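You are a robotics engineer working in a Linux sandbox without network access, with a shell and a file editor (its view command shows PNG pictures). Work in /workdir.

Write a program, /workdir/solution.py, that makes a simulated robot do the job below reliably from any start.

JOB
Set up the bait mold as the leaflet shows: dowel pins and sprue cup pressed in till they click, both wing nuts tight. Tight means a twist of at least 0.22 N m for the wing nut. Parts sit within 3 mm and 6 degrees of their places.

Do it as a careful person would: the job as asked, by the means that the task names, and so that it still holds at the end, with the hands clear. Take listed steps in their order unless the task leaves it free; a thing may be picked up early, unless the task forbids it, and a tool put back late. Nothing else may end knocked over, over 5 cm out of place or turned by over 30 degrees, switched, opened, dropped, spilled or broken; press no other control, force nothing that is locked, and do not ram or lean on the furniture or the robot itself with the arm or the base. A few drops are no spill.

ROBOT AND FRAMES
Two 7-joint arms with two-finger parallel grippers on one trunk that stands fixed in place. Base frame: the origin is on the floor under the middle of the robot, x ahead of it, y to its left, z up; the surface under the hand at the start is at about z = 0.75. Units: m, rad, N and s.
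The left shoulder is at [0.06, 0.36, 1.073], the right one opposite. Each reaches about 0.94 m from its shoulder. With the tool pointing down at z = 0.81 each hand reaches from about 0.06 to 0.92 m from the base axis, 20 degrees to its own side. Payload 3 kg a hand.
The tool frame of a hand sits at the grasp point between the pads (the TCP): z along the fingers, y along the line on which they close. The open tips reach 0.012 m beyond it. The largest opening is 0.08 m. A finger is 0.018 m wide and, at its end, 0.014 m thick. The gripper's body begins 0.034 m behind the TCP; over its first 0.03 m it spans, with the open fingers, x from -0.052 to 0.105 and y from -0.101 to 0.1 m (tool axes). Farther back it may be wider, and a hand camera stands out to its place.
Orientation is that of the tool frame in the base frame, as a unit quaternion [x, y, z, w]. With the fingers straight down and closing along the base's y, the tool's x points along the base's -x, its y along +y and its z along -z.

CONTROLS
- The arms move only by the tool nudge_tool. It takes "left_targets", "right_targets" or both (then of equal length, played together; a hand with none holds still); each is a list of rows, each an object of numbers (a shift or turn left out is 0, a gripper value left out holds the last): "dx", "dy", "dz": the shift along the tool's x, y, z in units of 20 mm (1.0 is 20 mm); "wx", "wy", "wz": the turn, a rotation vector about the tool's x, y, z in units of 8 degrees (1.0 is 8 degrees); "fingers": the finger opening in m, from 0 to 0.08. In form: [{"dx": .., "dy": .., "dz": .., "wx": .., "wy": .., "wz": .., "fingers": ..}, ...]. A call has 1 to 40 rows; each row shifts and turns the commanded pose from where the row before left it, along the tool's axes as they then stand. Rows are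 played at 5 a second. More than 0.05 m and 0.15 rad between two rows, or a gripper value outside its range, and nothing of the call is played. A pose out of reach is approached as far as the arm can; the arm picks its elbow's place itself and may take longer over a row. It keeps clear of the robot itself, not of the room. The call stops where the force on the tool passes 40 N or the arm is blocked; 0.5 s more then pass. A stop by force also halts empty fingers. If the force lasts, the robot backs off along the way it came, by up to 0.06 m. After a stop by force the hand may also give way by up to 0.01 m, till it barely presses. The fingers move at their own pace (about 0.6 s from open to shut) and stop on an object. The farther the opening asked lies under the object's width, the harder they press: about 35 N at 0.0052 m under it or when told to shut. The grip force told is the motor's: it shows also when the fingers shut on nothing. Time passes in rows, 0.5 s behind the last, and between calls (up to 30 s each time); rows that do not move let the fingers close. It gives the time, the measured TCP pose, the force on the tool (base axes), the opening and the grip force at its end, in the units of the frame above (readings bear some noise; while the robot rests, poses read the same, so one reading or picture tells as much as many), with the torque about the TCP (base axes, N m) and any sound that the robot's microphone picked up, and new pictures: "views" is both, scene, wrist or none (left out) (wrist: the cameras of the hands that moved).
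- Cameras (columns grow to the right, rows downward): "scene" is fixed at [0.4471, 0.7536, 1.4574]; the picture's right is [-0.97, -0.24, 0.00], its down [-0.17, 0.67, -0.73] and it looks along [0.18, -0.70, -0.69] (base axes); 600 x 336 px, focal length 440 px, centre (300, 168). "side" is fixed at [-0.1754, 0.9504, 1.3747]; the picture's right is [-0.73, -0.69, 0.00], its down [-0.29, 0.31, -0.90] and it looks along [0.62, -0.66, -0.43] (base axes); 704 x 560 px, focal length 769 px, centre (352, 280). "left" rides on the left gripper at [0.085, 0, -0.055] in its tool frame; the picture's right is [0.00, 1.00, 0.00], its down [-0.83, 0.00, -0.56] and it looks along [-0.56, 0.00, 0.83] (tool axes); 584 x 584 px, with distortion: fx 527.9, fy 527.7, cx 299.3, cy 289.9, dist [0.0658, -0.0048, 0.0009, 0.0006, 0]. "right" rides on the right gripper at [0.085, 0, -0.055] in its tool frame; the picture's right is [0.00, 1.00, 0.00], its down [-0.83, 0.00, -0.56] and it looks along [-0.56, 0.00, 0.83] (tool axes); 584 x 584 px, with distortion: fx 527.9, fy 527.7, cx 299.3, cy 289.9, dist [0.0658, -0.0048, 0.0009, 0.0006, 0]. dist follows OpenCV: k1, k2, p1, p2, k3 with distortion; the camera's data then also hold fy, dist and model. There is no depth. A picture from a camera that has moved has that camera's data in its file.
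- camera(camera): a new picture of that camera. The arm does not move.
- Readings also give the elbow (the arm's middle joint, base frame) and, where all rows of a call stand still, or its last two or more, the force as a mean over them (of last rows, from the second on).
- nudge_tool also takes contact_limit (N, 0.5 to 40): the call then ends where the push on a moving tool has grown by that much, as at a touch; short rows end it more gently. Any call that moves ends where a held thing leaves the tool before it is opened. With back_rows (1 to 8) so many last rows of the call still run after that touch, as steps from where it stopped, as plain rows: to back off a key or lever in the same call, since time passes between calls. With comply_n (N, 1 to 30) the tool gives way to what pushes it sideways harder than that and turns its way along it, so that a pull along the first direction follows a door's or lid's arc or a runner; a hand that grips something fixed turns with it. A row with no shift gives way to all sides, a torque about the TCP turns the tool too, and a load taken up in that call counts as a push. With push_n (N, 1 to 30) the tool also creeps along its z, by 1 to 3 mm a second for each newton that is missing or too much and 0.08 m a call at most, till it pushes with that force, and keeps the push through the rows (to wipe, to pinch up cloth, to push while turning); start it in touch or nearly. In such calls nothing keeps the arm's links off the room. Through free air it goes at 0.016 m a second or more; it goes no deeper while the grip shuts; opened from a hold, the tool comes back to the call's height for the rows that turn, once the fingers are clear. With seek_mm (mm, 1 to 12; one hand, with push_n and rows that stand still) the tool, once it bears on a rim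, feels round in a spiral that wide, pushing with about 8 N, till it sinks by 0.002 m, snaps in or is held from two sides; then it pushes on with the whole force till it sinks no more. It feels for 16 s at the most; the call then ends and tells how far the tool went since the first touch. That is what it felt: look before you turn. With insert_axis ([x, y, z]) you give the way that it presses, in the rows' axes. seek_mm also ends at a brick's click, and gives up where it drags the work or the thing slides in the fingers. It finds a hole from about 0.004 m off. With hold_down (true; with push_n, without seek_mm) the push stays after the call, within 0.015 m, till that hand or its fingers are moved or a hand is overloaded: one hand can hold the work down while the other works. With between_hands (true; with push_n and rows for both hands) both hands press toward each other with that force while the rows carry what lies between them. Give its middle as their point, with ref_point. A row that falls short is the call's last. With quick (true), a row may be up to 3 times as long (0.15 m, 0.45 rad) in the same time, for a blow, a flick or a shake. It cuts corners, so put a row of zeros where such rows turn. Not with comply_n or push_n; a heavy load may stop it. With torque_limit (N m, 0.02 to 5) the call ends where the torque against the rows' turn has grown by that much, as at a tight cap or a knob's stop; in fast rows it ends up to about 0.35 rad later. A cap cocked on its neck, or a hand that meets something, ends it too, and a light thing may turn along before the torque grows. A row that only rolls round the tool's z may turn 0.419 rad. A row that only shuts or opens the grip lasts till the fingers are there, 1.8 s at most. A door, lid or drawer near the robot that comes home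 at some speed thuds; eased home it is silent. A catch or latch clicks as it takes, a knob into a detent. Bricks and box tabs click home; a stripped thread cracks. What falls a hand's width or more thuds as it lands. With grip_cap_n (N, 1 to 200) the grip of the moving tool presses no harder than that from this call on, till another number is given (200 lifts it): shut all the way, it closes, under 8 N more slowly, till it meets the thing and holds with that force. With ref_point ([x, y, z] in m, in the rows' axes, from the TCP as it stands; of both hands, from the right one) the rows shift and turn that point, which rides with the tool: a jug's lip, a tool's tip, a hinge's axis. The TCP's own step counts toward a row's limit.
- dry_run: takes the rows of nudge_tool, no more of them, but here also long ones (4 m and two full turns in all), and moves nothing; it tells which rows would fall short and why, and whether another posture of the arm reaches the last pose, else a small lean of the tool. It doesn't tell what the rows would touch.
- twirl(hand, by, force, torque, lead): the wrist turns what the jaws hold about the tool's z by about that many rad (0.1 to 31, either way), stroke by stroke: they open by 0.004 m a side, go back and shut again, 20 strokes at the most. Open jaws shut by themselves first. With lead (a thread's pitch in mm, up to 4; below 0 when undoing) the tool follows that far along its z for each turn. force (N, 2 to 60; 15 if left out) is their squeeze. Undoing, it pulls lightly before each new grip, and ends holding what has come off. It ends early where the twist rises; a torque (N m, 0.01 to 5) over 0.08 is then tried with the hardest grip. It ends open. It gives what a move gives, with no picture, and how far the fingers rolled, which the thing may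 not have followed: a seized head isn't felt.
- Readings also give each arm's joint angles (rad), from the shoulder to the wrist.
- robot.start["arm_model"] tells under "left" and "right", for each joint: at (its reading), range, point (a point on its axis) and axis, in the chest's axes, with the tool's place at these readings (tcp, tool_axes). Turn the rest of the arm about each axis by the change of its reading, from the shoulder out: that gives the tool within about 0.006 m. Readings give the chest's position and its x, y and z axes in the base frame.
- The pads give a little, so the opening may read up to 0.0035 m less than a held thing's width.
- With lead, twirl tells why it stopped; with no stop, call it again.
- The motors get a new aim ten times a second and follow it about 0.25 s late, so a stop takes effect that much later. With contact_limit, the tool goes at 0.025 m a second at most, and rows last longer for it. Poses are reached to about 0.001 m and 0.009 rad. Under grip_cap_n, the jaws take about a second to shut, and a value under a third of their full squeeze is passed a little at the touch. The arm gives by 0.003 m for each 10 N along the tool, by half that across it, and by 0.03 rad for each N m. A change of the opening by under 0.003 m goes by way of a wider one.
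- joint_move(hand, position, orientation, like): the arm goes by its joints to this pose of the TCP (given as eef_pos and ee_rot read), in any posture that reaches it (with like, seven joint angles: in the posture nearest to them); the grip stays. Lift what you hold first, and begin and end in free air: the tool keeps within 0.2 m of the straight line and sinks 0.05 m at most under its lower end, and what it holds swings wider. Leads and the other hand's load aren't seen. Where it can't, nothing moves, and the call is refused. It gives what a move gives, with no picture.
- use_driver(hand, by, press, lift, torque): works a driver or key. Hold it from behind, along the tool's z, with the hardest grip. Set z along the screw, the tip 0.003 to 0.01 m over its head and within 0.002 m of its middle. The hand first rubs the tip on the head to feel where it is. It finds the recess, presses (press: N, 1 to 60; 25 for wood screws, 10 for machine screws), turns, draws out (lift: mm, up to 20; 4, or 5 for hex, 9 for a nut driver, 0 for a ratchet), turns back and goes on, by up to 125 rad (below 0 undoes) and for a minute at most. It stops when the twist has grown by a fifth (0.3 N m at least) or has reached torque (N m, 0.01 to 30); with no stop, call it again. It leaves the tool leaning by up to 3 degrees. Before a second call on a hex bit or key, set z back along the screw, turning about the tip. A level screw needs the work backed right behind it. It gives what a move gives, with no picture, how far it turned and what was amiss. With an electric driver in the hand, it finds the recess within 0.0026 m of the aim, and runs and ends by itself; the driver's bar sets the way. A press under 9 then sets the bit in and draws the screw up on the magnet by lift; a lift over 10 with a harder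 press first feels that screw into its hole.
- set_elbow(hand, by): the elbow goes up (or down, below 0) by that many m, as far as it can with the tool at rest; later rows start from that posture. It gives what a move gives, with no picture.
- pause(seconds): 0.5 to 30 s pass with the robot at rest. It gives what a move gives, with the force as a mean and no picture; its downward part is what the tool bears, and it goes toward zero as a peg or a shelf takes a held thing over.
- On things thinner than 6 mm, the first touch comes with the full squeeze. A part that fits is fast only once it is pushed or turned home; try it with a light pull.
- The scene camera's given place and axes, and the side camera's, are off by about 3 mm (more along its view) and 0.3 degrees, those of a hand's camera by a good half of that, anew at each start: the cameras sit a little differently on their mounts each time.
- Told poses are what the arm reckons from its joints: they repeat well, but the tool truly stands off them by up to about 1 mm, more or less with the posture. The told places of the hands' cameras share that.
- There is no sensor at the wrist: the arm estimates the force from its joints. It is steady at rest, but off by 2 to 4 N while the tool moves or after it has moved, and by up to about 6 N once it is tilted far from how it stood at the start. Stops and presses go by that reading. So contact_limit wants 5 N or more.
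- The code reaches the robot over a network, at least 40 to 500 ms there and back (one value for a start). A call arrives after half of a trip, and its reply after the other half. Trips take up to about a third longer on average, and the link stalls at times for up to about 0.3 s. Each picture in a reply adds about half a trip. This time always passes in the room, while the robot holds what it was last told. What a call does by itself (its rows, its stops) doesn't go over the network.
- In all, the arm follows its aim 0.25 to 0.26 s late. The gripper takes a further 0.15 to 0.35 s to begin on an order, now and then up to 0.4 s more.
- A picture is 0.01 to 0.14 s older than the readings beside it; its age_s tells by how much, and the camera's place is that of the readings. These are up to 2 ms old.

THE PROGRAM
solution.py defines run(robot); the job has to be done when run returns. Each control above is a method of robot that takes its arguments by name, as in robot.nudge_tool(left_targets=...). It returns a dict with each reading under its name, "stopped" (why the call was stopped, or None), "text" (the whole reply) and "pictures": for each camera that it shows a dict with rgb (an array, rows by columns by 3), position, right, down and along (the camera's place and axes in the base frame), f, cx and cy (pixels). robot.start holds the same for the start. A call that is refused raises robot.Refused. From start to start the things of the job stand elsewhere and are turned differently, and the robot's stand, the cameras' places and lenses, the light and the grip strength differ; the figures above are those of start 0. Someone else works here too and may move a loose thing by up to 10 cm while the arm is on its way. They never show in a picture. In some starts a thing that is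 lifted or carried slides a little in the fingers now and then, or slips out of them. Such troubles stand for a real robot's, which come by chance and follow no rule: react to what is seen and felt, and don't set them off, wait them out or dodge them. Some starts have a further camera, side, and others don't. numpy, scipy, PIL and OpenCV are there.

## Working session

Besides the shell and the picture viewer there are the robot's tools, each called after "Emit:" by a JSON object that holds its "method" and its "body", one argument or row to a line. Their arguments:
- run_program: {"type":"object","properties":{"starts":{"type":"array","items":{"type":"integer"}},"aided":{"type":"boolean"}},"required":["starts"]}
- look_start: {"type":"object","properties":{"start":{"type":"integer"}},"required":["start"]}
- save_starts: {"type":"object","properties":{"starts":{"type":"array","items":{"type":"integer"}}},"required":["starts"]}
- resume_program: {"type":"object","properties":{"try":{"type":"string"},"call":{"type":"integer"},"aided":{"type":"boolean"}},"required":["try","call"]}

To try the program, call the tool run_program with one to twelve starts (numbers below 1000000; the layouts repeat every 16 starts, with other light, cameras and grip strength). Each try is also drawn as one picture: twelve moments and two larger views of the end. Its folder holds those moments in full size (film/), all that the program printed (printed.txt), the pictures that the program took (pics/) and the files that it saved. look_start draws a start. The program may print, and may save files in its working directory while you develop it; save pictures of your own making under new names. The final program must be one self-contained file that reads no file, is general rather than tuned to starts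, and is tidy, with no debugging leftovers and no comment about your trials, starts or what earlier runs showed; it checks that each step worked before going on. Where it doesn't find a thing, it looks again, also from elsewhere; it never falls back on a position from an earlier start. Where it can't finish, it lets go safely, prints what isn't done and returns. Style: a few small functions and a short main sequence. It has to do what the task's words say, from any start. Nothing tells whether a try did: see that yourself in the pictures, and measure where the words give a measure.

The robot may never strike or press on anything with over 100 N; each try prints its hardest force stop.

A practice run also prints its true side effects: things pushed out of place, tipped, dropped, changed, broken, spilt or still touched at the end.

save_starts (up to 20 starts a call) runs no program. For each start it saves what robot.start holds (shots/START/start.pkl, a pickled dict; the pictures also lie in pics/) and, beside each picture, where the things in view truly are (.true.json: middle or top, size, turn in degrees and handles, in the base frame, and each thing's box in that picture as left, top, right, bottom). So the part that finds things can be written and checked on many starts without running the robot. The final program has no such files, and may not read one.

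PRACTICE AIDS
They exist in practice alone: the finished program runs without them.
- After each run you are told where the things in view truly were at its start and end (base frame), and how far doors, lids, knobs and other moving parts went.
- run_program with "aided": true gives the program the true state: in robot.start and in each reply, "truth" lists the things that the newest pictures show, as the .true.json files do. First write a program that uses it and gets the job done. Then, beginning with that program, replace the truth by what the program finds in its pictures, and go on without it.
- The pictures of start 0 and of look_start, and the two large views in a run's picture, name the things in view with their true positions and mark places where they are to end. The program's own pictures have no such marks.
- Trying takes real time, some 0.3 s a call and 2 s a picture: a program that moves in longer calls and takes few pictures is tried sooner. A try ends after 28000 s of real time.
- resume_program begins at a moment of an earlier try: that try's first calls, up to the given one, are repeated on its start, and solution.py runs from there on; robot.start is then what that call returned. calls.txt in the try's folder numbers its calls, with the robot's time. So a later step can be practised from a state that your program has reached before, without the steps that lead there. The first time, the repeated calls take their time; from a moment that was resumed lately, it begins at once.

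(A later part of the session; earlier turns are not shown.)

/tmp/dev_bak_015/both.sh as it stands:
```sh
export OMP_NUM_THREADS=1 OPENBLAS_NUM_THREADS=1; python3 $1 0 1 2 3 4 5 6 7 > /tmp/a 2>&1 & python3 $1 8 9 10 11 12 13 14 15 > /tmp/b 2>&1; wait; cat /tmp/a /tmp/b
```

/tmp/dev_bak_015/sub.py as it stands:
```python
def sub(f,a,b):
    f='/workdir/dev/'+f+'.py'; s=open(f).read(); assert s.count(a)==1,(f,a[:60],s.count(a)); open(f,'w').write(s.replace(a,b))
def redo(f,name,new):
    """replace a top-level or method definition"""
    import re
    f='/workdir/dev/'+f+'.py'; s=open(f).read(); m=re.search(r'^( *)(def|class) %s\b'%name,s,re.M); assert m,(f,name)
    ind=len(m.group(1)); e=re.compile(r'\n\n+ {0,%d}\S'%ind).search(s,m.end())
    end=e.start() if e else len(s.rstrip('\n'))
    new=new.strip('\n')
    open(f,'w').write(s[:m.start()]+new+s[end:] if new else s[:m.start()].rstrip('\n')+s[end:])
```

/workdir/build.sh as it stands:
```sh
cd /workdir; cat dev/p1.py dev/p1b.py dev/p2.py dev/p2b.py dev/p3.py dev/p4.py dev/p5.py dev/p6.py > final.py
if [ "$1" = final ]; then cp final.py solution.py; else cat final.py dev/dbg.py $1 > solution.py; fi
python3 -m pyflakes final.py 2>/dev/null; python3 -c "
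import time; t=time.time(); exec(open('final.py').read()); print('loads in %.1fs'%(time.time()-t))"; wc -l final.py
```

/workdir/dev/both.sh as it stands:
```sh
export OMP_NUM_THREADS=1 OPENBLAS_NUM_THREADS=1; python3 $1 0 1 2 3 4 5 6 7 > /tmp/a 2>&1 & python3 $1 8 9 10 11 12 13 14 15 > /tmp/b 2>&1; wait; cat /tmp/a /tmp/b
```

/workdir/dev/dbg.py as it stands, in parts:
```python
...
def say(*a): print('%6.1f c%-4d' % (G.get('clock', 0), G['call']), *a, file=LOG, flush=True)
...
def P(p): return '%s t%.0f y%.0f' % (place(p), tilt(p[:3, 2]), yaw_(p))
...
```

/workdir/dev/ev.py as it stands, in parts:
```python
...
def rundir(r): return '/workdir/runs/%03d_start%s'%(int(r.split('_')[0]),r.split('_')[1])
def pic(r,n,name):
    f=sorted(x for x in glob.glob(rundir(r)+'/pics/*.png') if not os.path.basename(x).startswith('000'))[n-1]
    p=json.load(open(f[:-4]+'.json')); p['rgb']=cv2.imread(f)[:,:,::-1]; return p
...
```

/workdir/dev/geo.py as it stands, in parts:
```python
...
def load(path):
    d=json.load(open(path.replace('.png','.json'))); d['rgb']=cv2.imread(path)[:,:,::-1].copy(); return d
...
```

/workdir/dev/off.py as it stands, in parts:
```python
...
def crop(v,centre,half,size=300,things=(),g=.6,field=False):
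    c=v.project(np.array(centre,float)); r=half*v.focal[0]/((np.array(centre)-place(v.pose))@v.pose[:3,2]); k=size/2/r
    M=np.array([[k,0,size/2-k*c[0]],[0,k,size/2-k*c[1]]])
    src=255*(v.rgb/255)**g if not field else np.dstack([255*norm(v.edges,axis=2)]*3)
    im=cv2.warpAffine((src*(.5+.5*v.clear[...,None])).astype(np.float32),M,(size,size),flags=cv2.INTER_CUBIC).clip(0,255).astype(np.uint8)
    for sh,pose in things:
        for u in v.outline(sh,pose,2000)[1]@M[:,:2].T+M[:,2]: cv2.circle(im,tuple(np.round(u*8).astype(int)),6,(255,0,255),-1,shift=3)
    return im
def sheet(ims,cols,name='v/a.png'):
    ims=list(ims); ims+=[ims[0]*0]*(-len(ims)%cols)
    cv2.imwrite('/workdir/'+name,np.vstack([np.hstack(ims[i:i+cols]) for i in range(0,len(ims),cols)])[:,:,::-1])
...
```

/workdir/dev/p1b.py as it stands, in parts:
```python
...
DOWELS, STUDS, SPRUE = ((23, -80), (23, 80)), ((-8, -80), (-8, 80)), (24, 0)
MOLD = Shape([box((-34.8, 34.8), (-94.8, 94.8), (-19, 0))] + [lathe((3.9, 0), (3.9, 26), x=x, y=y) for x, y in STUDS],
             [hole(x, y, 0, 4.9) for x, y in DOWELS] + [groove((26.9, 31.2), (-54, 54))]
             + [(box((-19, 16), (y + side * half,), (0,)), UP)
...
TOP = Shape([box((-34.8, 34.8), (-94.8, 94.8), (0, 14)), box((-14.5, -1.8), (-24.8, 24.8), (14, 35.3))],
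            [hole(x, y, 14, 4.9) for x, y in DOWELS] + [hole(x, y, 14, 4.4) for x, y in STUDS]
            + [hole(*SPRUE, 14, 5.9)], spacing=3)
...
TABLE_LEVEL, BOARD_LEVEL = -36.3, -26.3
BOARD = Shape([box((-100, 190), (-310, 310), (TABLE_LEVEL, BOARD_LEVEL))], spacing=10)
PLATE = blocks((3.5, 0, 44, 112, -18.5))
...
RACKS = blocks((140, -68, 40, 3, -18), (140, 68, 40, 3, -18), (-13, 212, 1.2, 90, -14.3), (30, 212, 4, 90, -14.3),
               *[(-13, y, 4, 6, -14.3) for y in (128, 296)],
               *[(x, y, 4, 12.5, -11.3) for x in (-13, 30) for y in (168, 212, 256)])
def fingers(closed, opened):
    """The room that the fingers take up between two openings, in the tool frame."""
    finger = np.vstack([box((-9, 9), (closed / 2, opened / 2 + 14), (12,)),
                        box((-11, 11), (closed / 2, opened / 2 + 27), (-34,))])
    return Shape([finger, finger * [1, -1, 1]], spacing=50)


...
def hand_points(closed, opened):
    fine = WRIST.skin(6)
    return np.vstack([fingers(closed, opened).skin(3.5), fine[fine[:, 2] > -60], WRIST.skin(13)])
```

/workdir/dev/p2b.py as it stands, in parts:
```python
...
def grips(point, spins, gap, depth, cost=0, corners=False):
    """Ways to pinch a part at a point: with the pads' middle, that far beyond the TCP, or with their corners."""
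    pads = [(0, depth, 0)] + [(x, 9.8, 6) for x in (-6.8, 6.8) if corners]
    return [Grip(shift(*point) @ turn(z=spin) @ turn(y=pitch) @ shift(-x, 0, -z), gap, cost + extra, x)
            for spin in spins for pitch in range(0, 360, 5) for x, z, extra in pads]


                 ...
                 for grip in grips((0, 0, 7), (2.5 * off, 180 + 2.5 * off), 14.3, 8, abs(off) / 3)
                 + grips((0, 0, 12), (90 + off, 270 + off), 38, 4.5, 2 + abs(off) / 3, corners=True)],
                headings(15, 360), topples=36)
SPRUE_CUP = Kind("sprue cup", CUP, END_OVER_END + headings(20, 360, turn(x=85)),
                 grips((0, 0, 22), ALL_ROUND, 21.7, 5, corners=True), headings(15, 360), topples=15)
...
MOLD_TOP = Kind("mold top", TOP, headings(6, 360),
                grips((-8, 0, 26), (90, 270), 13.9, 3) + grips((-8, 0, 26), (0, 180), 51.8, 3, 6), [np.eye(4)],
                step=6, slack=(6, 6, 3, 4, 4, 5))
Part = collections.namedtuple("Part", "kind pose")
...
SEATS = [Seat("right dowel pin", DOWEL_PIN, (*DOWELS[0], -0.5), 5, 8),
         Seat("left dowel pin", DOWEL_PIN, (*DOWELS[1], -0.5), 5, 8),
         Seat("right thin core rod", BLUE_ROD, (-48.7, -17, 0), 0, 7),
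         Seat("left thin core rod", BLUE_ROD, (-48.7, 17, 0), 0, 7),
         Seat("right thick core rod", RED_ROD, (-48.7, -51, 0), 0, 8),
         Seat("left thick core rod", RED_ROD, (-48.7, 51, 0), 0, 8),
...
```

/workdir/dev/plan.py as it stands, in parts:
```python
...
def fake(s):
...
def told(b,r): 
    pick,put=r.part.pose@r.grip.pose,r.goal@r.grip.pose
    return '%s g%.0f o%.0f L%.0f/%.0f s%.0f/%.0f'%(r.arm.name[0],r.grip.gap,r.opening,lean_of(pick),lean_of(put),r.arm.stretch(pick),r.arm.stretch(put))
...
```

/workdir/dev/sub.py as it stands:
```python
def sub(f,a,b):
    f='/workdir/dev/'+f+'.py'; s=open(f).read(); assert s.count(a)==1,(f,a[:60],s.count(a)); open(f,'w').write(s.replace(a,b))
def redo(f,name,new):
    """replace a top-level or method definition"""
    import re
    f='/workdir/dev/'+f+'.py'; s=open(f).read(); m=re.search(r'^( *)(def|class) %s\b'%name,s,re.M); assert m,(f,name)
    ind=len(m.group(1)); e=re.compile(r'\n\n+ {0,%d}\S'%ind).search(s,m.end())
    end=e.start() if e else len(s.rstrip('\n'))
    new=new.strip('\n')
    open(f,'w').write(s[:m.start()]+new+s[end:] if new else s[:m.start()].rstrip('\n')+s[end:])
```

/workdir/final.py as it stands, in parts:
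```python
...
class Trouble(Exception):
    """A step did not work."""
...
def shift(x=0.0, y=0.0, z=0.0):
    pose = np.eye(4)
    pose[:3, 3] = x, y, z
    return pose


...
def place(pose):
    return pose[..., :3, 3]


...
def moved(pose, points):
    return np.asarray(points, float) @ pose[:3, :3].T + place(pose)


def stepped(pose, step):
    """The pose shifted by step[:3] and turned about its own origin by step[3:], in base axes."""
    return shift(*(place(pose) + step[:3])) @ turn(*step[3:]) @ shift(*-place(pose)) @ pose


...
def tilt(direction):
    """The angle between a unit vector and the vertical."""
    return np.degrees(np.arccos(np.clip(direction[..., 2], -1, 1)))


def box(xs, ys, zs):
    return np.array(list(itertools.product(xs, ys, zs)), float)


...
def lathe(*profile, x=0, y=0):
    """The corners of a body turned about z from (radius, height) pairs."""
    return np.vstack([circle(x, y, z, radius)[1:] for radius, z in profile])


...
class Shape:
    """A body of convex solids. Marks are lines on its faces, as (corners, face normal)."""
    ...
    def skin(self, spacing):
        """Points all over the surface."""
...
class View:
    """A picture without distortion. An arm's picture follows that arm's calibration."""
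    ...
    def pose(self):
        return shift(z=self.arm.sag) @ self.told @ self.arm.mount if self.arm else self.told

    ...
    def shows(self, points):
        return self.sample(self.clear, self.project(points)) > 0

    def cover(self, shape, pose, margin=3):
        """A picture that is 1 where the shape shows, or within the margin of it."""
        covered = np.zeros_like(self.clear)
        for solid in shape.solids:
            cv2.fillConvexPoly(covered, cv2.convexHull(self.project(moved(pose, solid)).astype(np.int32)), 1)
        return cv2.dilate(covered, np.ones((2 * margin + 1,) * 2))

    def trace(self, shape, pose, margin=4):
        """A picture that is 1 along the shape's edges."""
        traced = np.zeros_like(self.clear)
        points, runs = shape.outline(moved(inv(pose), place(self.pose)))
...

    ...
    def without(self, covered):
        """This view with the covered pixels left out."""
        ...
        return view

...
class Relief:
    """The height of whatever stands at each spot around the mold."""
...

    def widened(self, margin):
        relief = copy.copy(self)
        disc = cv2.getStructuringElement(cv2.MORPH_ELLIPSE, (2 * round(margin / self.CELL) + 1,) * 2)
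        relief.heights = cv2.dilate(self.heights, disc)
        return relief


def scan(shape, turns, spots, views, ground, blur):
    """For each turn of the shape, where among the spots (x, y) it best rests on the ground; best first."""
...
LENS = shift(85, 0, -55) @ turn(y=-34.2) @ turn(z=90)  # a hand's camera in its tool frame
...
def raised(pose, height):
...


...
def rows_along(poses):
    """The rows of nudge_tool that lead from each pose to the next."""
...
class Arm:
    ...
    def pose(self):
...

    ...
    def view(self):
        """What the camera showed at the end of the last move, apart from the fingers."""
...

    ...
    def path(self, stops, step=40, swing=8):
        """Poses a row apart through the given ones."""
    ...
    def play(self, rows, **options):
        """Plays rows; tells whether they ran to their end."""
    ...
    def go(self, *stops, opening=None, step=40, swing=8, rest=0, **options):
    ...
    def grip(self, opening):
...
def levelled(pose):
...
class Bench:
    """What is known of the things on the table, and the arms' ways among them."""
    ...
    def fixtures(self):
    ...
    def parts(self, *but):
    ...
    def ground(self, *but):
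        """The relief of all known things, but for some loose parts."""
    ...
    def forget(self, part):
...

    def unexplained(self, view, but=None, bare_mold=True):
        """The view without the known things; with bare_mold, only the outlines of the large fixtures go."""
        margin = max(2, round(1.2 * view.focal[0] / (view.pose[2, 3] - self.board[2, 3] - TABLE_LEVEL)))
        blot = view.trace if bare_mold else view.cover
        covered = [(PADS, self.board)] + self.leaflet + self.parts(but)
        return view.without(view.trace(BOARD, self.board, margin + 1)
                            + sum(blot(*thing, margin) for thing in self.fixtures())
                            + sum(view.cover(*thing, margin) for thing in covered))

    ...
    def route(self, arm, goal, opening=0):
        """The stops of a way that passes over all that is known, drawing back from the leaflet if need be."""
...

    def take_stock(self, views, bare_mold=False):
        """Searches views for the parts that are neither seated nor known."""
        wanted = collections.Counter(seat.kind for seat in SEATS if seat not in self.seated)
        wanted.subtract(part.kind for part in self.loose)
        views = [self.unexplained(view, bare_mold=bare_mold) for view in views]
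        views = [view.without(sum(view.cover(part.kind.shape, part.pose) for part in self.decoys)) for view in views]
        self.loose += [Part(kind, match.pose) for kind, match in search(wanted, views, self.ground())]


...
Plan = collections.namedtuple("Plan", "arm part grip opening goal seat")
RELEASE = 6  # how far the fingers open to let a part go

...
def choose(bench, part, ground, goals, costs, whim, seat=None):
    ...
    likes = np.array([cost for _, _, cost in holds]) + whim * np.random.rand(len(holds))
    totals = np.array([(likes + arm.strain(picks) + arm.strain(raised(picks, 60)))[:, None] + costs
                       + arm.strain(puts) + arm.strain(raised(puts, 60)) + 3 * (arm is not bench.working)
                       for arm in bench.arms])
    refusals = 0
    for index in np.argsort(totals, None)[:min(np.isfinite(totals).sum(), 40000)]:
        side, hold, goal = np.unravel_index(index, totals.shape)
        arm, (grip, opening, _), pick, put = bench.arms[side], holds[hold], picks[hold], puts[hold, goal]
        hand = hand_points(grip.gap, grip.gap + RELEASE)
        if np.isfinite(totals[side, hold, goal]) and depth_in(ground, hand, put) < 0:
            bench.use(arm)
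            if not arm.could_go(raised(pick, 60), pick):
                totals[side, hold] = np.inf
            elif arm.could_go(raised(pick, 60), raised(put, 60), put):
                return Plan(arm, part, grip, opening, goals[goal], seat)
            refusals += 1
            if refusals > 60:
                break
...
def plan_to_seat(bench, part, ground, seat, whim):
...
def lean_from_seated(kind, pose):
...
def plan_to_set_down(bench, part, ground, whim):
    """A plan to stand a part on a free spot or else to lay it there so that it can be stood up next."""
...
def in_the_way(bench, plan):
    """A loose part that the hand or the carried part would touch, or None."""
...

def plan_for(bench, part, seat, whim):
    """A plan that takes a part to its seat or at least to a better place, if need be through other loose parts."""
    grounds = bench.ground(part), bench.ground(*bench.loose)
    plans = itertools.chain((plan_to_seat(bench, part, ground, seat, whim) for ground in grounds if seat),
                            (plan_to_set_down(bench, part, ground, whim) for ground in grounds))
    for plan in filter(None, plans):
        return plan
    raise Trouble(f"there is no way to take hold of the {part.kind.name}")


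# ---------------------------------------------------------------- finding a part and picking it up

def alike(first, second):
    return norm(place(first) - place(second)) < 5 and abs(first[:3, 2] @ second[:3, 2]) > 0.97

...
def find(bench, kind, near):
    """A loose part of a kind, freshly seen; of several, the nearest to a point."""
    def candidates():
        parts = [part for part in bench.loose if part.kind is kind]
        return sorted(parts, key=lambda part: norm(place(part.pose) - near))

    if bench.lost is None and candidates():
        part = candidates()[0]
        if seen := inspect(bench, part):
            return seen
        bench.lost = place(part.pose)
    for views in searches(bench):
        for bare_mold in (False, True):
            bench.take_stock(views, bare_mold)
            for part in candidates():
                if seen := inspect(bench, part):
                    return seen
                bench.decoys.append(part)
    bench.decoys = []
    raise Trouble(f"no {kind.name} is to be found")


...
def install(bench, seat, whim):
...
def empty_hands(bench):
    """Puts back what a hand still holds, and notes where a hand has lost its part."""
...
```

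```bash
cd /workdir && awk '/===== left wing nut/{f=1} f' runs/025_start114/log.txt | cut -c1-200 | head -120
```

```text
 766.4 c290  ===== left wing nut
 777.0 c292  second_thoughts wing nut 1v e73 m166/0.62 [ 679.4 -269.9  750.4] t0 y27 d[-0.  -0.2  0.1  0.3 -0.3 -3.4]  
 782.3 c293  second_thoughts wing nut 2v e74 m302/0.61 [ 679.2 -269.8  750.4] t0 y27 d[-0.2 -0.   0.1  0.2 -0.2 -3.4]  
 782.3 c295  choose wing nut -> right gap 38 open 44 pick lean 0 head 106; put lean 0 head 49 goal [629.6 128.  808.3] t0 y-30 
 788.1 c296  refine e75 m222/0.69 [ 679.2 -270.1  750.4] t0 y27 d[-0.  -0.4  0.  -0.1 -0.1  4. ] 
 796.1 c301      r {'contact_limit': 6} z776.1 F [2.1, -2.4, -1.6] Tz -0.01 gap 0.0443  
 798.5 c302      r {'contact_limit': 6} z772.9 F [1.8, -2.0, -0.6] Tz -0.01 gap 0.0443  stopped in row 7 (right hand): the force on the tool changed by as muc
 803.9 c305  TROUBLE the fingers did not close on the wing nut
 803.9 c305  ===== left wing nut
 809.0 c306  second_thoughts wing nut 1v e76 m189/0.64 [ 682.  -272.5  750.4] t0 y34 d[0.4 0.1 0.  0.2 0.  4.3]  
 814.4 c307  second_thoughts wing nut 2v e77 m347/0.63 [ 681.9 -272.4  750.3] t0 y34 d[ 0.2  0.2 -0.   0.3 -0.2  4.3]  
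 814.4 c307  choose wing nut -> None 
 814.4 c307  choose wing nut -> None 
 814.4 c307  choose wing nut -> None 
 814.4 c307  choose wing nut -> None 
 814.4 c307  TROUBLE there is no way to take hold of the wing nut
 814.4 c307  ===== left wing nut
 821.5 c308  second_thoughts wing nut 1v e78 m180/0.61 [ 681.7 -272.5  750.4] t0 y34 d[-0.2 -0.1  0.1  0.3  0.   4.4]  
 826.8 c309  second_thoughts wing nut 2v e79 m338/0.61 [ 681.8 -272.4  750.4] t0 y34 d[-0.1 -0.   0.   0.1 -0.1  4.4]  
 826.8 c309  choose wing nut -> None 
 826.8 c309  choose wing nut -> None 
 826.8 c309  choose wing nut -> None 
 826.8 c309  choose wing nut -> None 
 826.8 c309  TROUBLE there is no way to take hold of the wing nut
 826.8 c309  ===== left wing nut
 833.8 c310  second_thoughts wing nut 1v e80 m176/0.62 [ 681.9 -272.4  750.5] t0 y34 d[ 0.1  0.   0.1  0.2 -0.2  4.4]  
 839.2 c311  second_thoughts wing nut 2v e81 m340/0.62 [ 681.9 -272.5  750.4] t0 y34 d[ 0.1 -0.1  0.1  0.1 -0.4  4.3]  
 839.2 c313  choose wing nut -> right gap 38 open 44 pick lean 0 head 113; put lean 0 head 49 goal [629.6 128.  808.3] t0 y-30 
 845.0 c314  refine e82 m245/0.65 [ 681.6 -272.8  750.4] t0 y34 d[-0.3 -0.3  0.  -0.1 -0.1  3.9] 
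 854.5 c320      r {'contact_limit': 6} z775.8 F [1.3, -2.0, -1.0] Tz 0.08 gap 0.0443  
 857.1 c321      r {'contact_limit': 6} z772.6 F [0.9, -3.0, -1.2] Tz 0.08 gap 0.0443  stopped in row 7 (right hand): the force on the tool changed by as muc
 863.2 c324  TROUBLE the fingers did not close on the wing nut
 863.2 c324  ===== left wing nut
 868.5 c325  second_thoughts wing nut 1v e83 m186/0.63 [ 684.6 -272.4  750.4] t0 y30 d[ 0.4  0.4  0.   0.4 -0.1 -0.2]  
 873.8 c326  second_thoughts wing nut 2v e84 m330/0.62 [ 684.4 -272.1  750.4] t0 y30 d[ 0.2  0.6 -0.   0.3 -0.2 -0.2]  
 873.8 c328  choose wing nut -> right gap 38 open 44 pick lean 5 head 109; put lean 5 head 49 goal [629.6 128.  808.3] t0 y-30 
 879.5 c329  refine e85 m253/0.65 [ 684.2 -272.4  750.4] t0 y29 d[-0.2 -0.3  0.  -0.1 -0.1 -4.4] 
 891.2 c337      r {'contact_limit': 6} z777.3 F [0.1, -2.8, -1.7] Tz 0.12 gap 0.0443  
 894.0 c338      r {'contact_limit': 6} z773.2 F [0.0, -2.7, -1.7] Tz 0.1 gap 0.0443  stopped in row 9 (right hand): the force on the tool changed by as muc
 897.6 c340  pick_up gap 37.8 
 902.3 c341      r {} z854.2 F [0.4, -1.9, -4.1] Tz 0.02 gap 0.0  stopped in row 19 (right hand): the held thing left the tool; the commanded pose is now the measured one
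 902.3 c341  TROUBLE the wing nut slipped out of the fingers
 905.4 c343  ===== left wing nut
 926.7 c347  search  (28s)
 926.7 c347  search  (27s)
 985.7 c355  search 
        sprue cup m314/0.72 [725.6 185.6 760.5] t0 y-0 (23s)
 985.7 c355  search  (23s)
1047.2 c363  search 
        sprue cup m193/0.70 [725.7 185.1 760.4] t0 y-3 (25s)
1047.2 c363  search  (25s)
1107.9 c371  search 
        sprue cup m180/0.68 [726.2 185.3 760.3] t0 y-2 (19s)
1107.9 c371  search  (23s)
1107.9 c371  TROUBLE no wing nut is to be found
1107.9 c371  ===== left wing nut
1168.3 c379  search 
        sprue cup m308/0.72 [725.6 185.8 760.4] t0 y1 (29s)
1168.3 c379  search  (27s)
1229.1 c387  search 
        sprue cup m189/0.70 [725.6 185.3 760.4] t0 y-2 (27s)
1229.1 c387  search  (26s)
1291.6 c395  search 
        sprue cup m188/0.70 [726.1 185.1 760.4] t0 y-1 (24s)
1291.6 c395  search  (25s)
1291.6 c395  TROUBLE no wing nut is to be found
1291.6 c395  ===== left wing nut
1351.2 c403  search 
        sprue cup m310/0.72 [725.5 185.7 760.5] t0 y-1 (29s)
1351.2 c403  search  (28s)
1412.9 c411  search 
        sprue cup m191/0.68 [725.4 185.5 760.6] t0 y1 (27s)
1412.9 c411  search  (28s)
1473.7 c419  search 
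        sprue cup m187/0.70 [726.3 185.  760.3] t0 y-1 (25s)
1473.7 c419  search  (24s)
1473.7 c419  TROUBLE no wing nut is to be found
```

View /workdir/runs/025_start114/film.png

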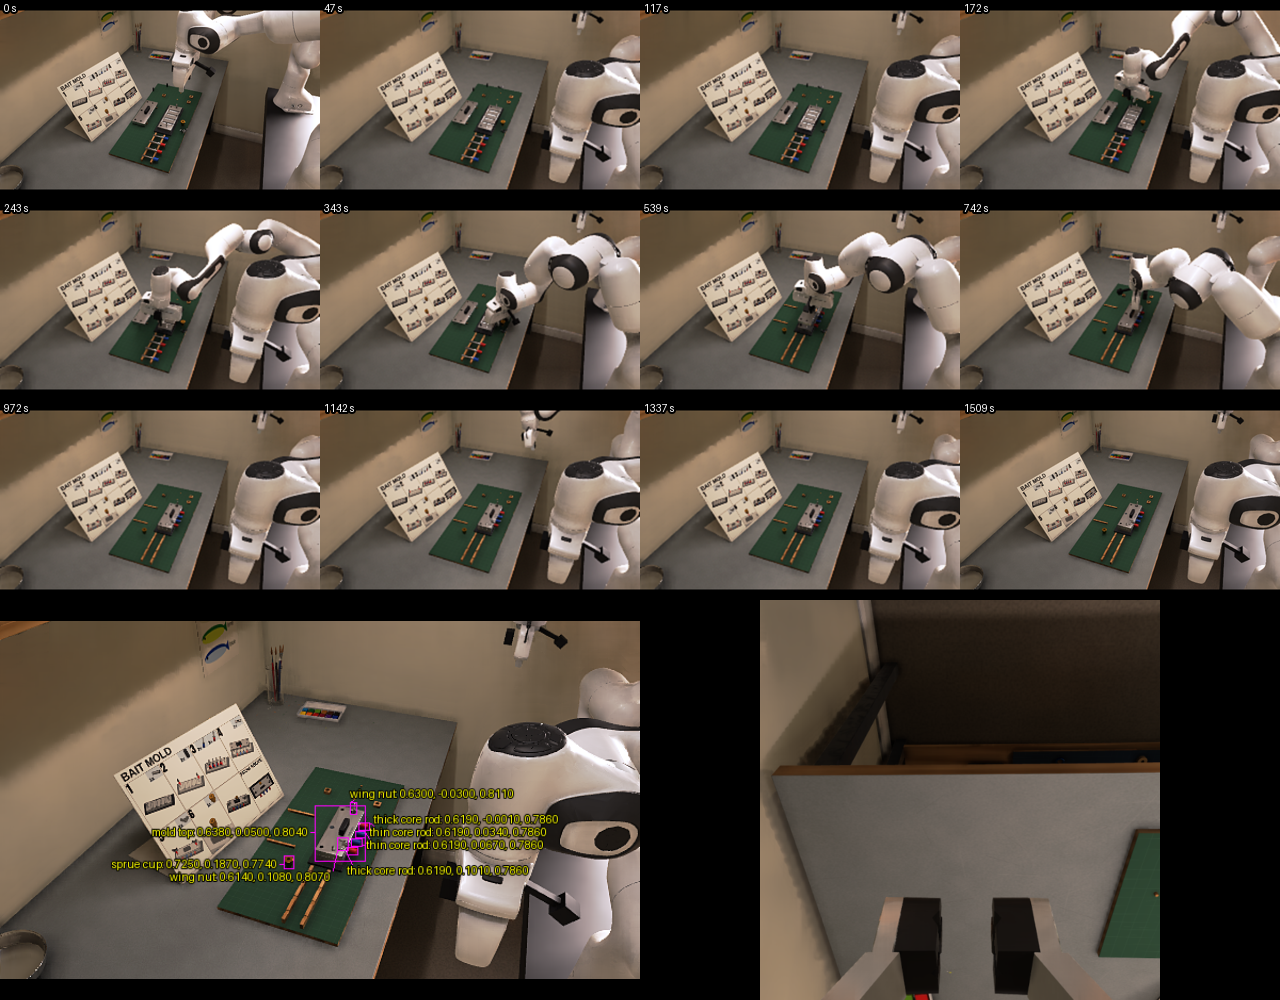

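```bash
cd /workdir && for d in runs/024_* runs/025_*; do if grep -qE "TROUBLE.*(slipped|did not close|met something|not go in|stopped on)" $d/log.txt; then echo "## $d"; grep -E "choose.*-> (left|right)|refine|pick_up|TROUBLE|left the tool|passed its limit" $d/log.txt | grep -B4 -E "TROUBLE.*(slipped|did not close|met something|not go in|stopped on)" | cut -c1-170; fi; done | grep -v "^--" | head -90
```

```text
## runs/024_start100
 754.5 c339  choose wing nut -> right gap 38 open 56 pick lean 44 head -87; put lean 28 head 66 goal [ 743.9 -253.5  762.5] t28 y165 
 762.7 c340  refine e75 m288/0.58 [ 782.8 -213.   767.1] t99 y1 d[-0.5  0.2  0.  -0.1  0.  -0. ] 
 775.2 c350  pick_up gap 38.0 
 781.3 c351      r {} z805.8 F [1.0, -0.3, -0.3] Tz 0.31 gap 0.0  stopped in row 27 (right hand): the held thing left the tool; the commanded pose is now the measured one
 781.3 c351  TROUBLE the wing nut slipped out of the fingers
## runs/024_start103
 444.8 c191  refine e57 m346/0.59 [830.2 -51.  766.5] t1 y0 d[ 2.8 -0.1 -0.   0.  -0.6 -3.8] 
 456.8 c201  pick_up gap 51.9 
 504.3 c215  choose wing nut -> right gap 14 open 32 pick lean 1 head 33; put lean 0 head 60 goal [ 680.8 -129.8  806.4] t0 y60 
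 509.6 c216  refine e61 m186/0.52 [ 772.  -272.6  758.6] t1 y33 d[ 0.4  0.5  0.  -0.1  0.1  0.4] 
 522.8 c227  TROUBLE the wing nut slipped out of the fingers
## runs/024_start105
 711.1 c314  choose wing nut -> right gap 14 open 32 pick lean 0 head 67; put lean 0 head 90 goal [579.5  80.3 806.7] t0 y90 
 715.1 c315  refine e74 m225/0.58 [ 684.1 -300.   759.1] t0 y69 d[-0.3 -0.3  0.   0.   0.  -2.8] 
 728.7 c325  pick_up gap 13.6 
 730.9 c326      r {} z843.8 F [0.1, -0.3, 0.4] Tz 0.04 gap 0.0  stopped in row 8 (right hand): the held thing left the tool; the commanded pose is now the measured one
 730.9 c326  TROUBLE the wing nut slipped out of the fingers
## runs/024_start106
 117.4 c25   refine e6 m96/0.51 [ 684.  -230.7  771.3] t0 y6 d[ 0.1 -0.2  0.   0.1  0.   0.4] 
 129.4 c36   pick_up gap 9.0 
 162.5 c57   choose dowel pin -> right gap 8 open 26 pick lean 5 head 17; put lean 5 head 45 goal [710.9  80.1 790.2] t0 y30 
 167.9 c58   refine e12 m119/0.54 [ 785.7 -280.5  771.3] t0 y2 d[-0.4 -0.1  0.  -0.  -0.1 -0.5] 
 178.0 c67   TROUBLE the dowel pin slipped out of the fingers
## runs/025_start109
 453.9 c211  refine e61 m245/0.53 [407.5  20.1 749.2] t0 y90 d[0.1 0.1 0.  0.  0.1 0.3] 
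 466.1 c222  pick_up gap 38.2 
 625.2 c301  choose wing nut -> right gap 38 open 47 pick lean 1 head 9; put lean 0 head 94 goal [530.5 130.  807.6] t0 y-165 
 630.8 c302  refine e70 m178/0.62 [ 423.6 -180.3  749. ] t1 y109 d[ 0.1 -0.   0.  -0.1 -0.1 -0.3] 
 643.0 c312  TROUBLE the fingers did not close on the wing nut
 649.9 c316  choose wing nut -> right gap 38 open 47 pick lean 9 head 11; put lean 10 head 94 goal [530.5 130.  807.6] t0 y-165 
 655.1 c317  refine e73 m165/0.57 [ 428.9 -183.3  749. ] t1 y112 d[ 0.  -0.2  0.   0.  -0.  -3.8] 
 667.5 c327      r {} z793.2 F [0.1, 0.0, 1.9] Tz -0.01 gap 0.0023  stopped in row 3 (right hand): the held thing left the tool; the commanded pose is now the measured on
 667.5 c327  TROUBLE the wing nut slipped out of the fingers
## runs/025_start114
 577.1 c210  refine e66 m228/0.59 [547.7 108.  760.3] t0 y35 d[ 0.3  0.4  0.  -0.1  0.   0.3] 
 595.5 c221  pick_up gap 14.6 
 782.3 c295  choose wing nut -> right gap 38 open 44 pick lean 0 head 106; put lean 0 head 49 goal [629.6 128.  808.3] t0 y-30 
 788.1 c296  refine e75 m222/0.69 [ 679.2 -270.1  750.4] t0 y27 d[-0.  -0.4  0.  -0.1 -0.1  4. ] 
 803.9 c305  TROUBLE the fingers did not close on the wing nut
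 814.4 c307  TROUBLE there is no way to take hold of the wing nut
 826.8 c309  TROUBLE there is no way to take hold of the wing nut
 839.2 c313  choose wing nut -> right gap 38 open 44 pick lean 0 head 113; put lean 0 head 49 goal [629.6 128.  808.3] t0 y-30 
 845.0 c314  refine e82 m245/0.65 [ 681.6 -272.8  750.4] t0 y34 d[-0.3 -0.3  0.  -0.1 -0.1  3.9] 
 863.2 c324  TROUBLE the fingers did not close on the wing nut
 873.8 c328  choose wing nut -> right gap 38 open 44 pick lean 5 head 109; put lean 5 head 49 goal [629.6 128.  808.3] t0 y-30 
 879.5 c329  refine e85 m253/0.65 [ 684.2 -272.4  750.4] t0 y29 d[-0.2 -0.3  0.  -0.1 -0.1 -4.4] 
 897.6 c340  pick_up gap 37.8 
 902.3 c341      r {} z854.2 F [0.4, -1.9, -4.1] Tz 0.02 gap 0.0  stopped in row 19 (right hand): the held thing left the tool; the commanded pose is now the measured one
 902.3 c341  TROUBLE the wing nut slipped out of the fingers
## runs/025_start115
 349.0 c149  refine e42 m147/0.66 [610.7 233.1 777.4] t1 y0 d[ 1.3  0.2  0.   0.   0.3 -0.2] 
 361.0 c160  pick_up gap 13.7 
 389.3 c172  choose mold top -> right gap 14 open 32 pick lean 5 head 46; put lean 0 head 90 goal [638.7  -1.1 786.3] t0 y-0 
 399.4 c174  refine e56 m746/0.77 [ 731.1 -322.8  758.7] t5 y-44 d[ 0.3 -0.1  0.  -0.5 -0.4  3.9] 
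 408.7 c181  TROUBLE the mold top slipped out of the fingers
```

```bash
cd /workdir && cat > dev/mc.py <<'EOF'
# Monte Carlo of the planner over measuring noise: python3 dev/mc.py layouts...
exec(open('/workdir/dev/plan.py').read().split("if __name__")[0])
N=int(__import__('os').environ.get('N',4))
def jig(p,xy,z,a): return stepped(p,np.random.randn(6)*[xy,xy,z,a,a,a*1.5])
for s in map(int,sys.argv[1:]):
  tally=collections.Counter()
  for rep in range(N):
    np.random.seed(100*s+rep); b=fake(s)
    b.board=stepped(b.board,np.random.randn(6)*[.8,.8,0,0,0,.1]); b.mold=stepped(b.mold,np.random.randn(6)*[.8,.8,.4,0,0,.15])
    b.loose=[Part(p.kind,jig(p.pose,.7,.25,.4)) for p in b.loose]
    for seat in SEATS:
        part=min((p for p in b.loose if p.kind is seat.kind),key=lambda p:norm(place(p.pose)-moved(b.mold,seat.spot)))
        n=seat.name.split()[-1]; out=[]
        for _ in range(4):
            try: r=plan_for(b,part,seat,0)
            except Trouble: out.append('NONE'); r=None; break
            o=in_the_way(b,r)
            if o:
                r=plan_to_set_down(b,o,b.ground(o),0); out.append('CLEAR'+('' if r else ' NONE'))
                if not r: break
                b.forget(o); b.loose.append(Part(o.kind,r.goal)); continue
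            pick=part.pose@r.grip.pose
            weak='c%.0f'%r.grip.cost if r.grip.cost>4.5 else ''
            tight='o%.0f'%(r.opening-r.grip.gap) if r.opening-r.grip.gap<8 else ''
            if r.seat:
                if weak or tight: out.append('g%.0f'%r.grip.gap+weak+tight+'t%.0f'%(10*round(tilt(part.pose[:3,2])/10)))
                break
            res=lean_from_seated(seat.kind,r.goal); out.append('STAGE(t%.0f%s%s)'%(10*round(tilt(part.pose[:3,2])/10),weak,tight))
            b.forget(part); p=r.goal if res>40 else shift(*r.goal[:2,3],b.mold[2,3]-26.3-seat.kind.skin[:,2].min())
            part=Part(part.kind,p); b.loose.append(part)
        if out: tally[n+' '+' '.join(out)]+=1
        b.forget(part); b.seated[seat]=shift(*seat.spot)
  print(s,dict(tally),flush=True)
EOF
time N=6 bash dev/both.sh dev/mc.py
```

```text
Still running in the background as job /tmp/bash_jobs.1000/c57accb221ae (pid 21437).
```

```bash
cat /tmp/a /tmp/b; cd /workdir; python3 - <<'EOF'
exec(open('dev/sub.py').read())
sub('p2b','''                 + grips((0, 0, 12), (90 + off, 270 + off), 38, 4.5, 2 + abs(off) / 3, corners=True)],
''','''                 + grips((0, 0, 12), (90 + off, 270 + off), 38, 4.5, 2 + abs(off) / 3, corners=True)]
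                + grips((0, 0, 14.5), (90, 270), 38, 9, 3),
''')
sub('p5','RELEASE = 6 ','RELEASE = 5 ')
sub('p5','''        hand = hand_points(grip.gap, grip.gap + RELEASE)
''','''        hand = hand_points(grip.gap, grip.gap + RELEASE - Relief.CELL)  # the relief makes things up to a cell wider
''')
EOF
```

```text
0 {'nut NONE': 5, 'nut g38c12t0': 1}
1 {'top g52c6t0': 6, 'nut CLEAR STAGE(t100c12)': 6, 'rod g14o6t0': 1, 'rod STAGE(t0) STAGE(t0) NONE': 1}
2 {'rod CLEAR': 6, 'nut g38c8t0': 2, 'nut g38c12o6t0': 3, 'nut NONE': 1}
3 {'rod g14o6t0': 2, 'rod STAGE(t0) STAGE(t0) STAGE(t0) STAGE(t0)': 1}
4 {'rod STAGE(t0) STAGE(t0) STAGE(t0) STAGE(t0)': 2, 'top g52c6t0': 6, 'nut STAGE(t100c12)': 6, 'rod STAGE(t0) STAGE(t0) NONE': 1}
5 {'rod STAGE(t0) STAGE(t0) STAGE(t0) STAGE(t0)': 2, 'nut STAGE(t100c12)': 6}
6 {}
7 {'top g52c6t0': 6, 'rod g14o6t0': 1}
```

```bash
cat /tmp/b; cd /workdir; python3 - <<'EOF'
exec(open('dev/sub.py').read())
redo('p4','unexplained','''
    def unexplained(self, view, but=None, bare=True):
        """The view without the known things; if bare, only the outlines go of those on which a part may lie."""
        margin = max(2, round(1.2 * view.focal[0] / (view.pose[2, 3] - self.board[2, 3] - TABLE_LEVEL)))
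        known = view.trace(BOARD, self.board, margin + 1)
        for shape, pose in self.fixtures() + self.parts(but) + [(STUD_PAIR, self.mold)]:
            if shape is TOP:
                known *= 1 - view.cover(TOP, pose, 0)
            known |= (view.trace if bare and shape in (MOLD, PLATE, RACKS, TOP) else view.cover)(shape, pose, margin)
        return view.without(known)
''')
sub('p4','def take_stock(self, views, bare_mold=False):','def take_stock(self, views, bare=False):')
sub('p4','bare_mold=bare_mold) for view','bare=bare) for view')
sub('p6','''        for bare_mold in (False, True):
            bench.take_stock(views, bare_mold)''','''        for bare in (False, True):
            bench.take_stock(views, bare)''')
sub('p1b','''MOLD = Shape([box((-34.8, 34.8), (-94.8, 94.8), (-19, 0))] + [lathe((3.9, 0), (3.9, 26), x=x, y=y) for x, y in STUDS],
''','''STUD_PAIR = Shape([lathe((3.9, 0), (3.9, 26), x=x, y=y) for x, y in STUDS])
MOLD = Shape([box((-34.8, 34.8), (-94.8, 94.8), (-19, 0))] + STUD_PAIR.solids,
''')
redo('p2','widened','''
    def widened(self, margin):
        """The relief with all things wider by a margin; narrower, if that is below 0."""
        relief = copy.copy(self)
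        disc = cv2.getStructuringElement(cv2.MORPH_ELLIPSE, (2 * round(abs(margin) / self.CELL) + 1,) * 2)
        relief.heights = (cv2.dilate if margin > 0 else cv2.erode)(self.heights, disc)
        return relief
''')
redo('p5','plan_for','''
def plan_for(bench, part, seat, whim):
    """A plan that takes a part to its seat or at least to a better place.

    If need be, it leads through other loose parts; as a last resort, the fingers may brush what is fixed.
    """
    fixed = bench.ground(*bench.loose)
    for grounds in ((bench.ground(part), fixed), (fixed.widened(-2),)):
        plans = itertools.chain((plan_to_seat(bench, part, ground, seat, whim) for ground in grounds),
                                (plan_to_set_down(bench, part, ground, whim) for ground in grounds))
        for plan in filter(None, plans):
            return plan
    raise Trouble(f"there is no way to take hold of the {part.kind.name}")
''')
EOF
grep -n "plan_for" dev/p*.py; bash build.sh
cat > dev/find114.py <<'EOF'
exec(open('/workdir/dev/ev.py').read().split("if __name__")[0])
r='25_114'; E=pickle.load(open(rundir(r)+'/ev.pkl','rb'))
arms={}
for e in E:
    for n,name,mount,clear,sag in e['views']: arms[name]=types.SimpleNamespace(mount=mount,name=name,sag=sag)
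fs=sorted(x for x in glob.glob(rundir(r)+'/pics/*.png') if not os.path.basename(x).startswith('000'))
last=max(v[0] for e in E for v in e['views']); print(last,len(fs),[os.path.basename(f) for f in fs[last:last+14]])
b=Bench.__new__(Bench); b.mold=levelled([e for e in E if e['tag']=='mold'][-1]['pose']); b.board=b.mold.copy(); b.leaflet=[]; b.decoys=[]
b.seated={s:shift(*s.spot) for s in SEATS[:8]}
b.seated[SEATS[7]]=inv(b.mold)@[e for e in E if e['tag']=='nut'][-1]['pose']
def V(i):
    name=fs[i][:-4].split('_')[-1]; v=View(pic(r,i+1,name),arms[name]); return v.without(v.cover(fingers(14,14),v.told@inv(LENS),6))
ims=[]
for rng in (range(last,last+3),range(last+3,last+10),range(last+10,last+17)):
  vs=[V(i) for i in rng]
  for bare in (False,True):
    b.loose=[]; t=time.time(); b.take_stock(vs,bare); print(rng,bare,[(p.kind.name,place(p.pose),tilt(p.pose[:3,2])) for p in b.loose],time.time()-t)
  for v in vs:
    if v.shows(np.array([[614,108,807.]]))[0]:
        L=b.loose; b.loose=[]; ims.append(crop(b.unexplained(v),(630,90,800),70,400,[(p.kind.shape,p.pose) for p in L])); b.loose=L
sheet(ims[:8],4)
EOF
python3 dev/find114.py
```

```text
8 {'pin STAGE(t90c6)': 6, 'nut STAGE(t110c8) STAGE(t130c8) STAGE(t100c8)': 1, 'nut STAGE(t120c8) STAGE(t130c8) STAGE(t100c8)': 4, 'rod STAGE(t0)': 2, 'nut STAGE(t110c8o6) STAGE(t130c8) STAGE(t100c8)': 1, 'rod STAGE(t0) STAGE(t0) STAGE(t0) STAGE(t0)': 2}
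9 {'rod STAGE(t0) STAGE(t0) STAGE(t0) STAGE(t0)': 2, 'rod g14o6t0': 1}
10 {'top g52c6t0': 2, 'rod STAGE(t0) STAGE(t0) NONE': 1}
11 {'pin STAGE(t0)': 5, 'top g52c6t0': 6, 'rod STAGE(t0) STAGE(t0) NONE': 1, 'rod STAGE(t0) STAGE(t0) STAGE(t0) STAGE(t0)': 1, 'rod g14o6t0': 2}
12 {'nut g14o6t0': 5, 'rod STAGE(t0) STAGE(t0) STAGE(t0) STAGE(t0)': 1}
13 {'nut g38c8t0': 1, 'nut g38c12t0': 5, 'rod STAGE(t0) STAGE(t0) STAGE(t0) STAGE(t0)': 2}
14 {'rod STAGE(t0) STAGE(t0) STAGE(t0) STAGE(t0)': 3, 'rod g14o6t0': 1}
15 {'rod STAGE(t0) STAGE(t0) STAGE(t0) STAGE(t0)': 3, 'top g52c6t0': 1}
dev/p5.py:115:def plan_for(bench, part, seat, whim):
dev/p6.py:191:        plan = plan_for(bench, part, seat, whim)
dev/plan.py:24:            try: r=plan_for(b,part,seat,0)
loads in 0.8s
1498 final.py
78 145 ['388_right.png', '392_left.png', '393_left.png', '395_left.png', '396_left.png', '397_left.png', '398_left.png', '401_right.png', '402_right.png', '403_right.png', '404_right.png', '405_right.png', '406_right.png', '408_right.png']
range(78, 81) False [('sprue cup', array([725.86, 185.18, 760.47]), np.float64(0.17171470899520316))] 11.17341136932373
range(78, 81) True [('wing nut', array([603.97, 105.57, 809.22]), np.float64(97.84195381895054)), ('sprue cup', array([725.86, 185.18, 760.47]), np.float64(0.17171470899520316))] 12.348815679550171
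range(81, 88) False [('sprue cup', array([725.84, 185.06, 760.5 ]), np.float64(0.06892707087892211))] 13.000578880310059
range(81, 88) True [('wing nut', array([603.82, 104.54, 809.36]), np.float64(96.92678581432565)), ('sprue cup', array([725.84, 185.06, 760.5 ]), np.float64(0.06892707087892211))] 13.30561113357544
range(88, 95) False [('sprue cup', array([724.92, 185.83, 760.9 ]), np.float64(0.2993106423440171)), ('wing nut', array([945.68, 223.18, 761.04]), np.float64(115.91476086143513))] 12.283779859542847
range(88, 95) True [('sprue cup', array([724.92, 185.83, 760.9 ]), np.float64(0.2993106423440171)), ('wing nut', array([604.36, 106.25, 809.19]), np.float64(97.66705736327019))] 12.945459842681885
```

View /workdir/v/a.png

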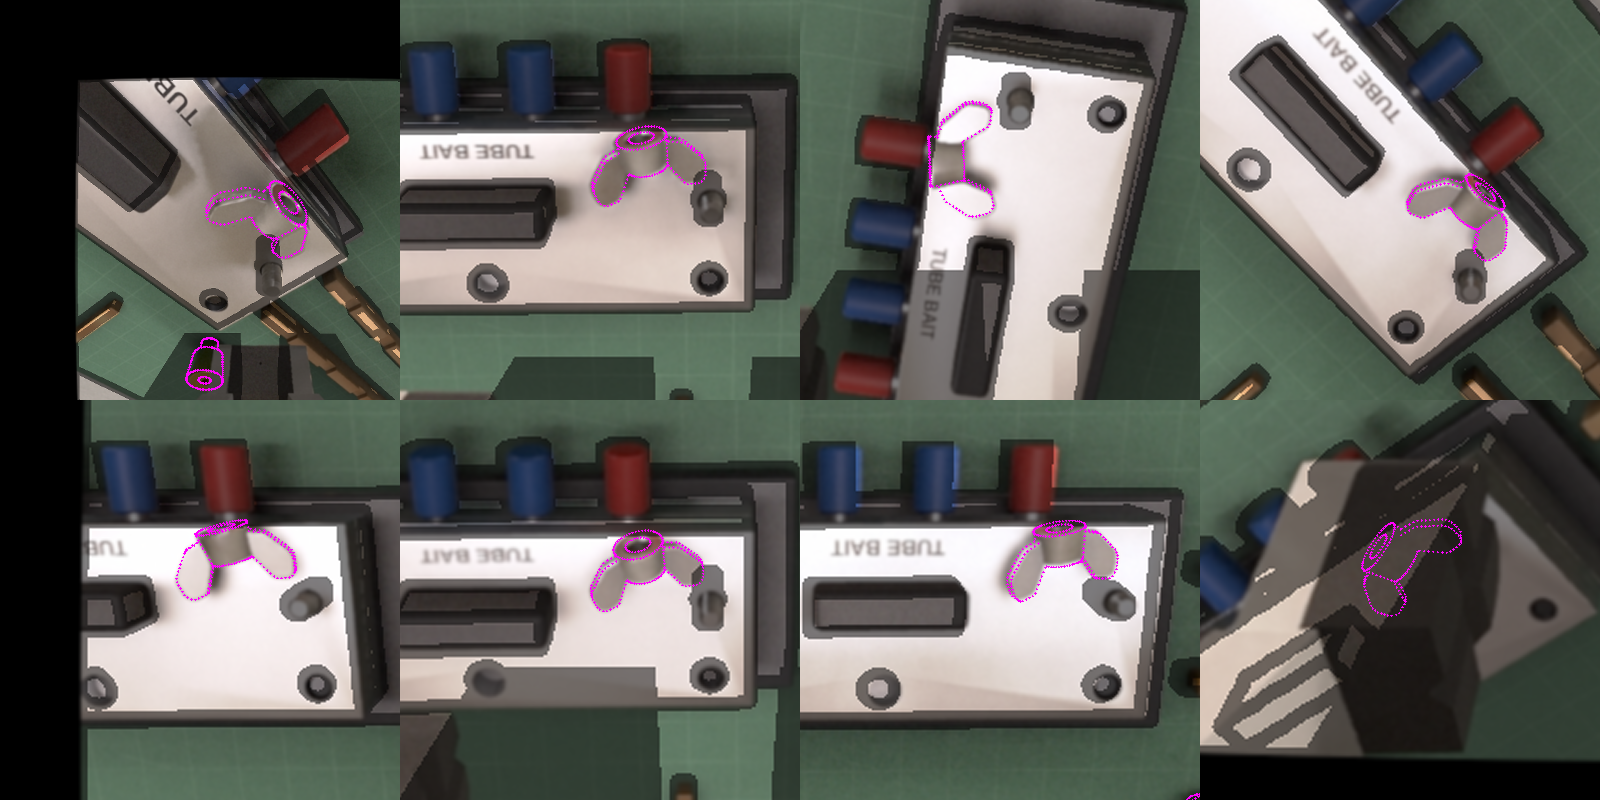

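```bash
cd /workdir; N=6 timeout 570 bash dev/both.sh dev/mc.py
```

```text
(no output)
```

```bash
pkill -f dev/mc.py; cat /tmp/a /tmp/b
```

```text
0 {}
1 {'top g52c6t0': 6, 'nut CLEAR STAGE(t100c12)': 6, 'rod g14o6t0': 1}
2 {'rod CLEAR': 6}
3 {'rod g14o6t0': 2}
4 {'top g52c6t0': 6, 'nut STAGE(t100c12)': 6}
5 {'nut STAGE(t100c12)': 6}
6 {}
7 {'top g52c6t0': 6}
```

```bash
cd /workdir; cat > dev/x_drop.py <<'EOF'

# ======== recovery test: the harness itself lets go of parts on their way
import random
RNG = random.Random()
DROP = dict(todo=None, seen=set())
def fall(arm):
    say('DROP', arm.load.kind.name, P(arm.pose @ arm.load.pose)); name = arm.load.kind.name
    load, arm.load = arm.load, None; g = arm.gap
    arm.grip(min(g + 10, 80)); arm.play([{}] * 3); arm.load = load
    if load.kind is MOLD_TOP: arm.load = None; arm.go(raised(arm.aim, 15)); arm.load = load
    raise Trouble('the %s slipped out of the fingers (test)' % name)
_put_in = put_in
def put_in(bench, arm, seat, goal):
    if seat not in DROP['seen']:
        DROP['seen'].add(seat)
        if RNG.random() < CHANCE:
            hover = bench.mold @ raised(goal @ inv(arm.load.pose), seat.entry + 16)
            poses = arm.path([arm.aim, *bench.route(arm, hover)], 10, 4)
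            k = int(len(poses) * RNG.random() ** 1.5 * (RNG.random() > .2))
            if k: arm.aim = poses[k]; arm.play(rows_along(poses[:k + 1:3] + [poses[k]]))
            fall(arm)
    _put_in(bench, arm, seat, goal)
CHANCE = 0.6
def set_up(bench):
    RNG.seed(int(1000 * bench.mold[0, 3])); setbacks = collections.Counter(); skipped = []
    while seat := next((seat for seat in SEATS if seat not in bench.done), None):
        try:
            empty_hands(bench)
            install(bench, seat, whim=2 * setbacks[seat])
        except Trouble as trouble:
            print(f"{seat.name}: {trouble}"[:90])
            setbacks[seat] += 1 + 2 * ('to be found' in str(trouble) or 'handily' in str(trouble))
            if setbacks[seat] >= 5:
                print('SKIP', seat.name); say('SKIP'); bench.done.add(seat)
                if seat.kind is MOLD_TOP: return
EOF
bash build.sh dev/x_drop.py
export OMP_NUM_THREADS=1 OPENBLAS_NUM_THREADS=1; (N=5 timeout 400 python3 dev/mc.py 9 10 11 12 > /tmp/a &  N=5 timeout 400 python3 dev/mc.py 13 14 15 > /tmp/b; N=1 timeout 300 python3 dev/mc.py 8 >> /tmp/b; wait); cat /tmp/a /tmp/b
```

```text
loads in 1.8s
1498 final.py
9 {'rod g14o6t0': 1}
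10 {'top g52c6t0': 1}
11 {'pin STAGE(t0)': 4, 'top g52c6t0': 5, 'rod g14o6t0': 1}
12 {'nut g14o6t0': 4}
13 {}
14 {}
15 {}
8 {'pin STAGE(t90c6)': 1, 'nut STAGE(t110c8) STAGE(t130c8) STAGE(t100c8)': 1}
```

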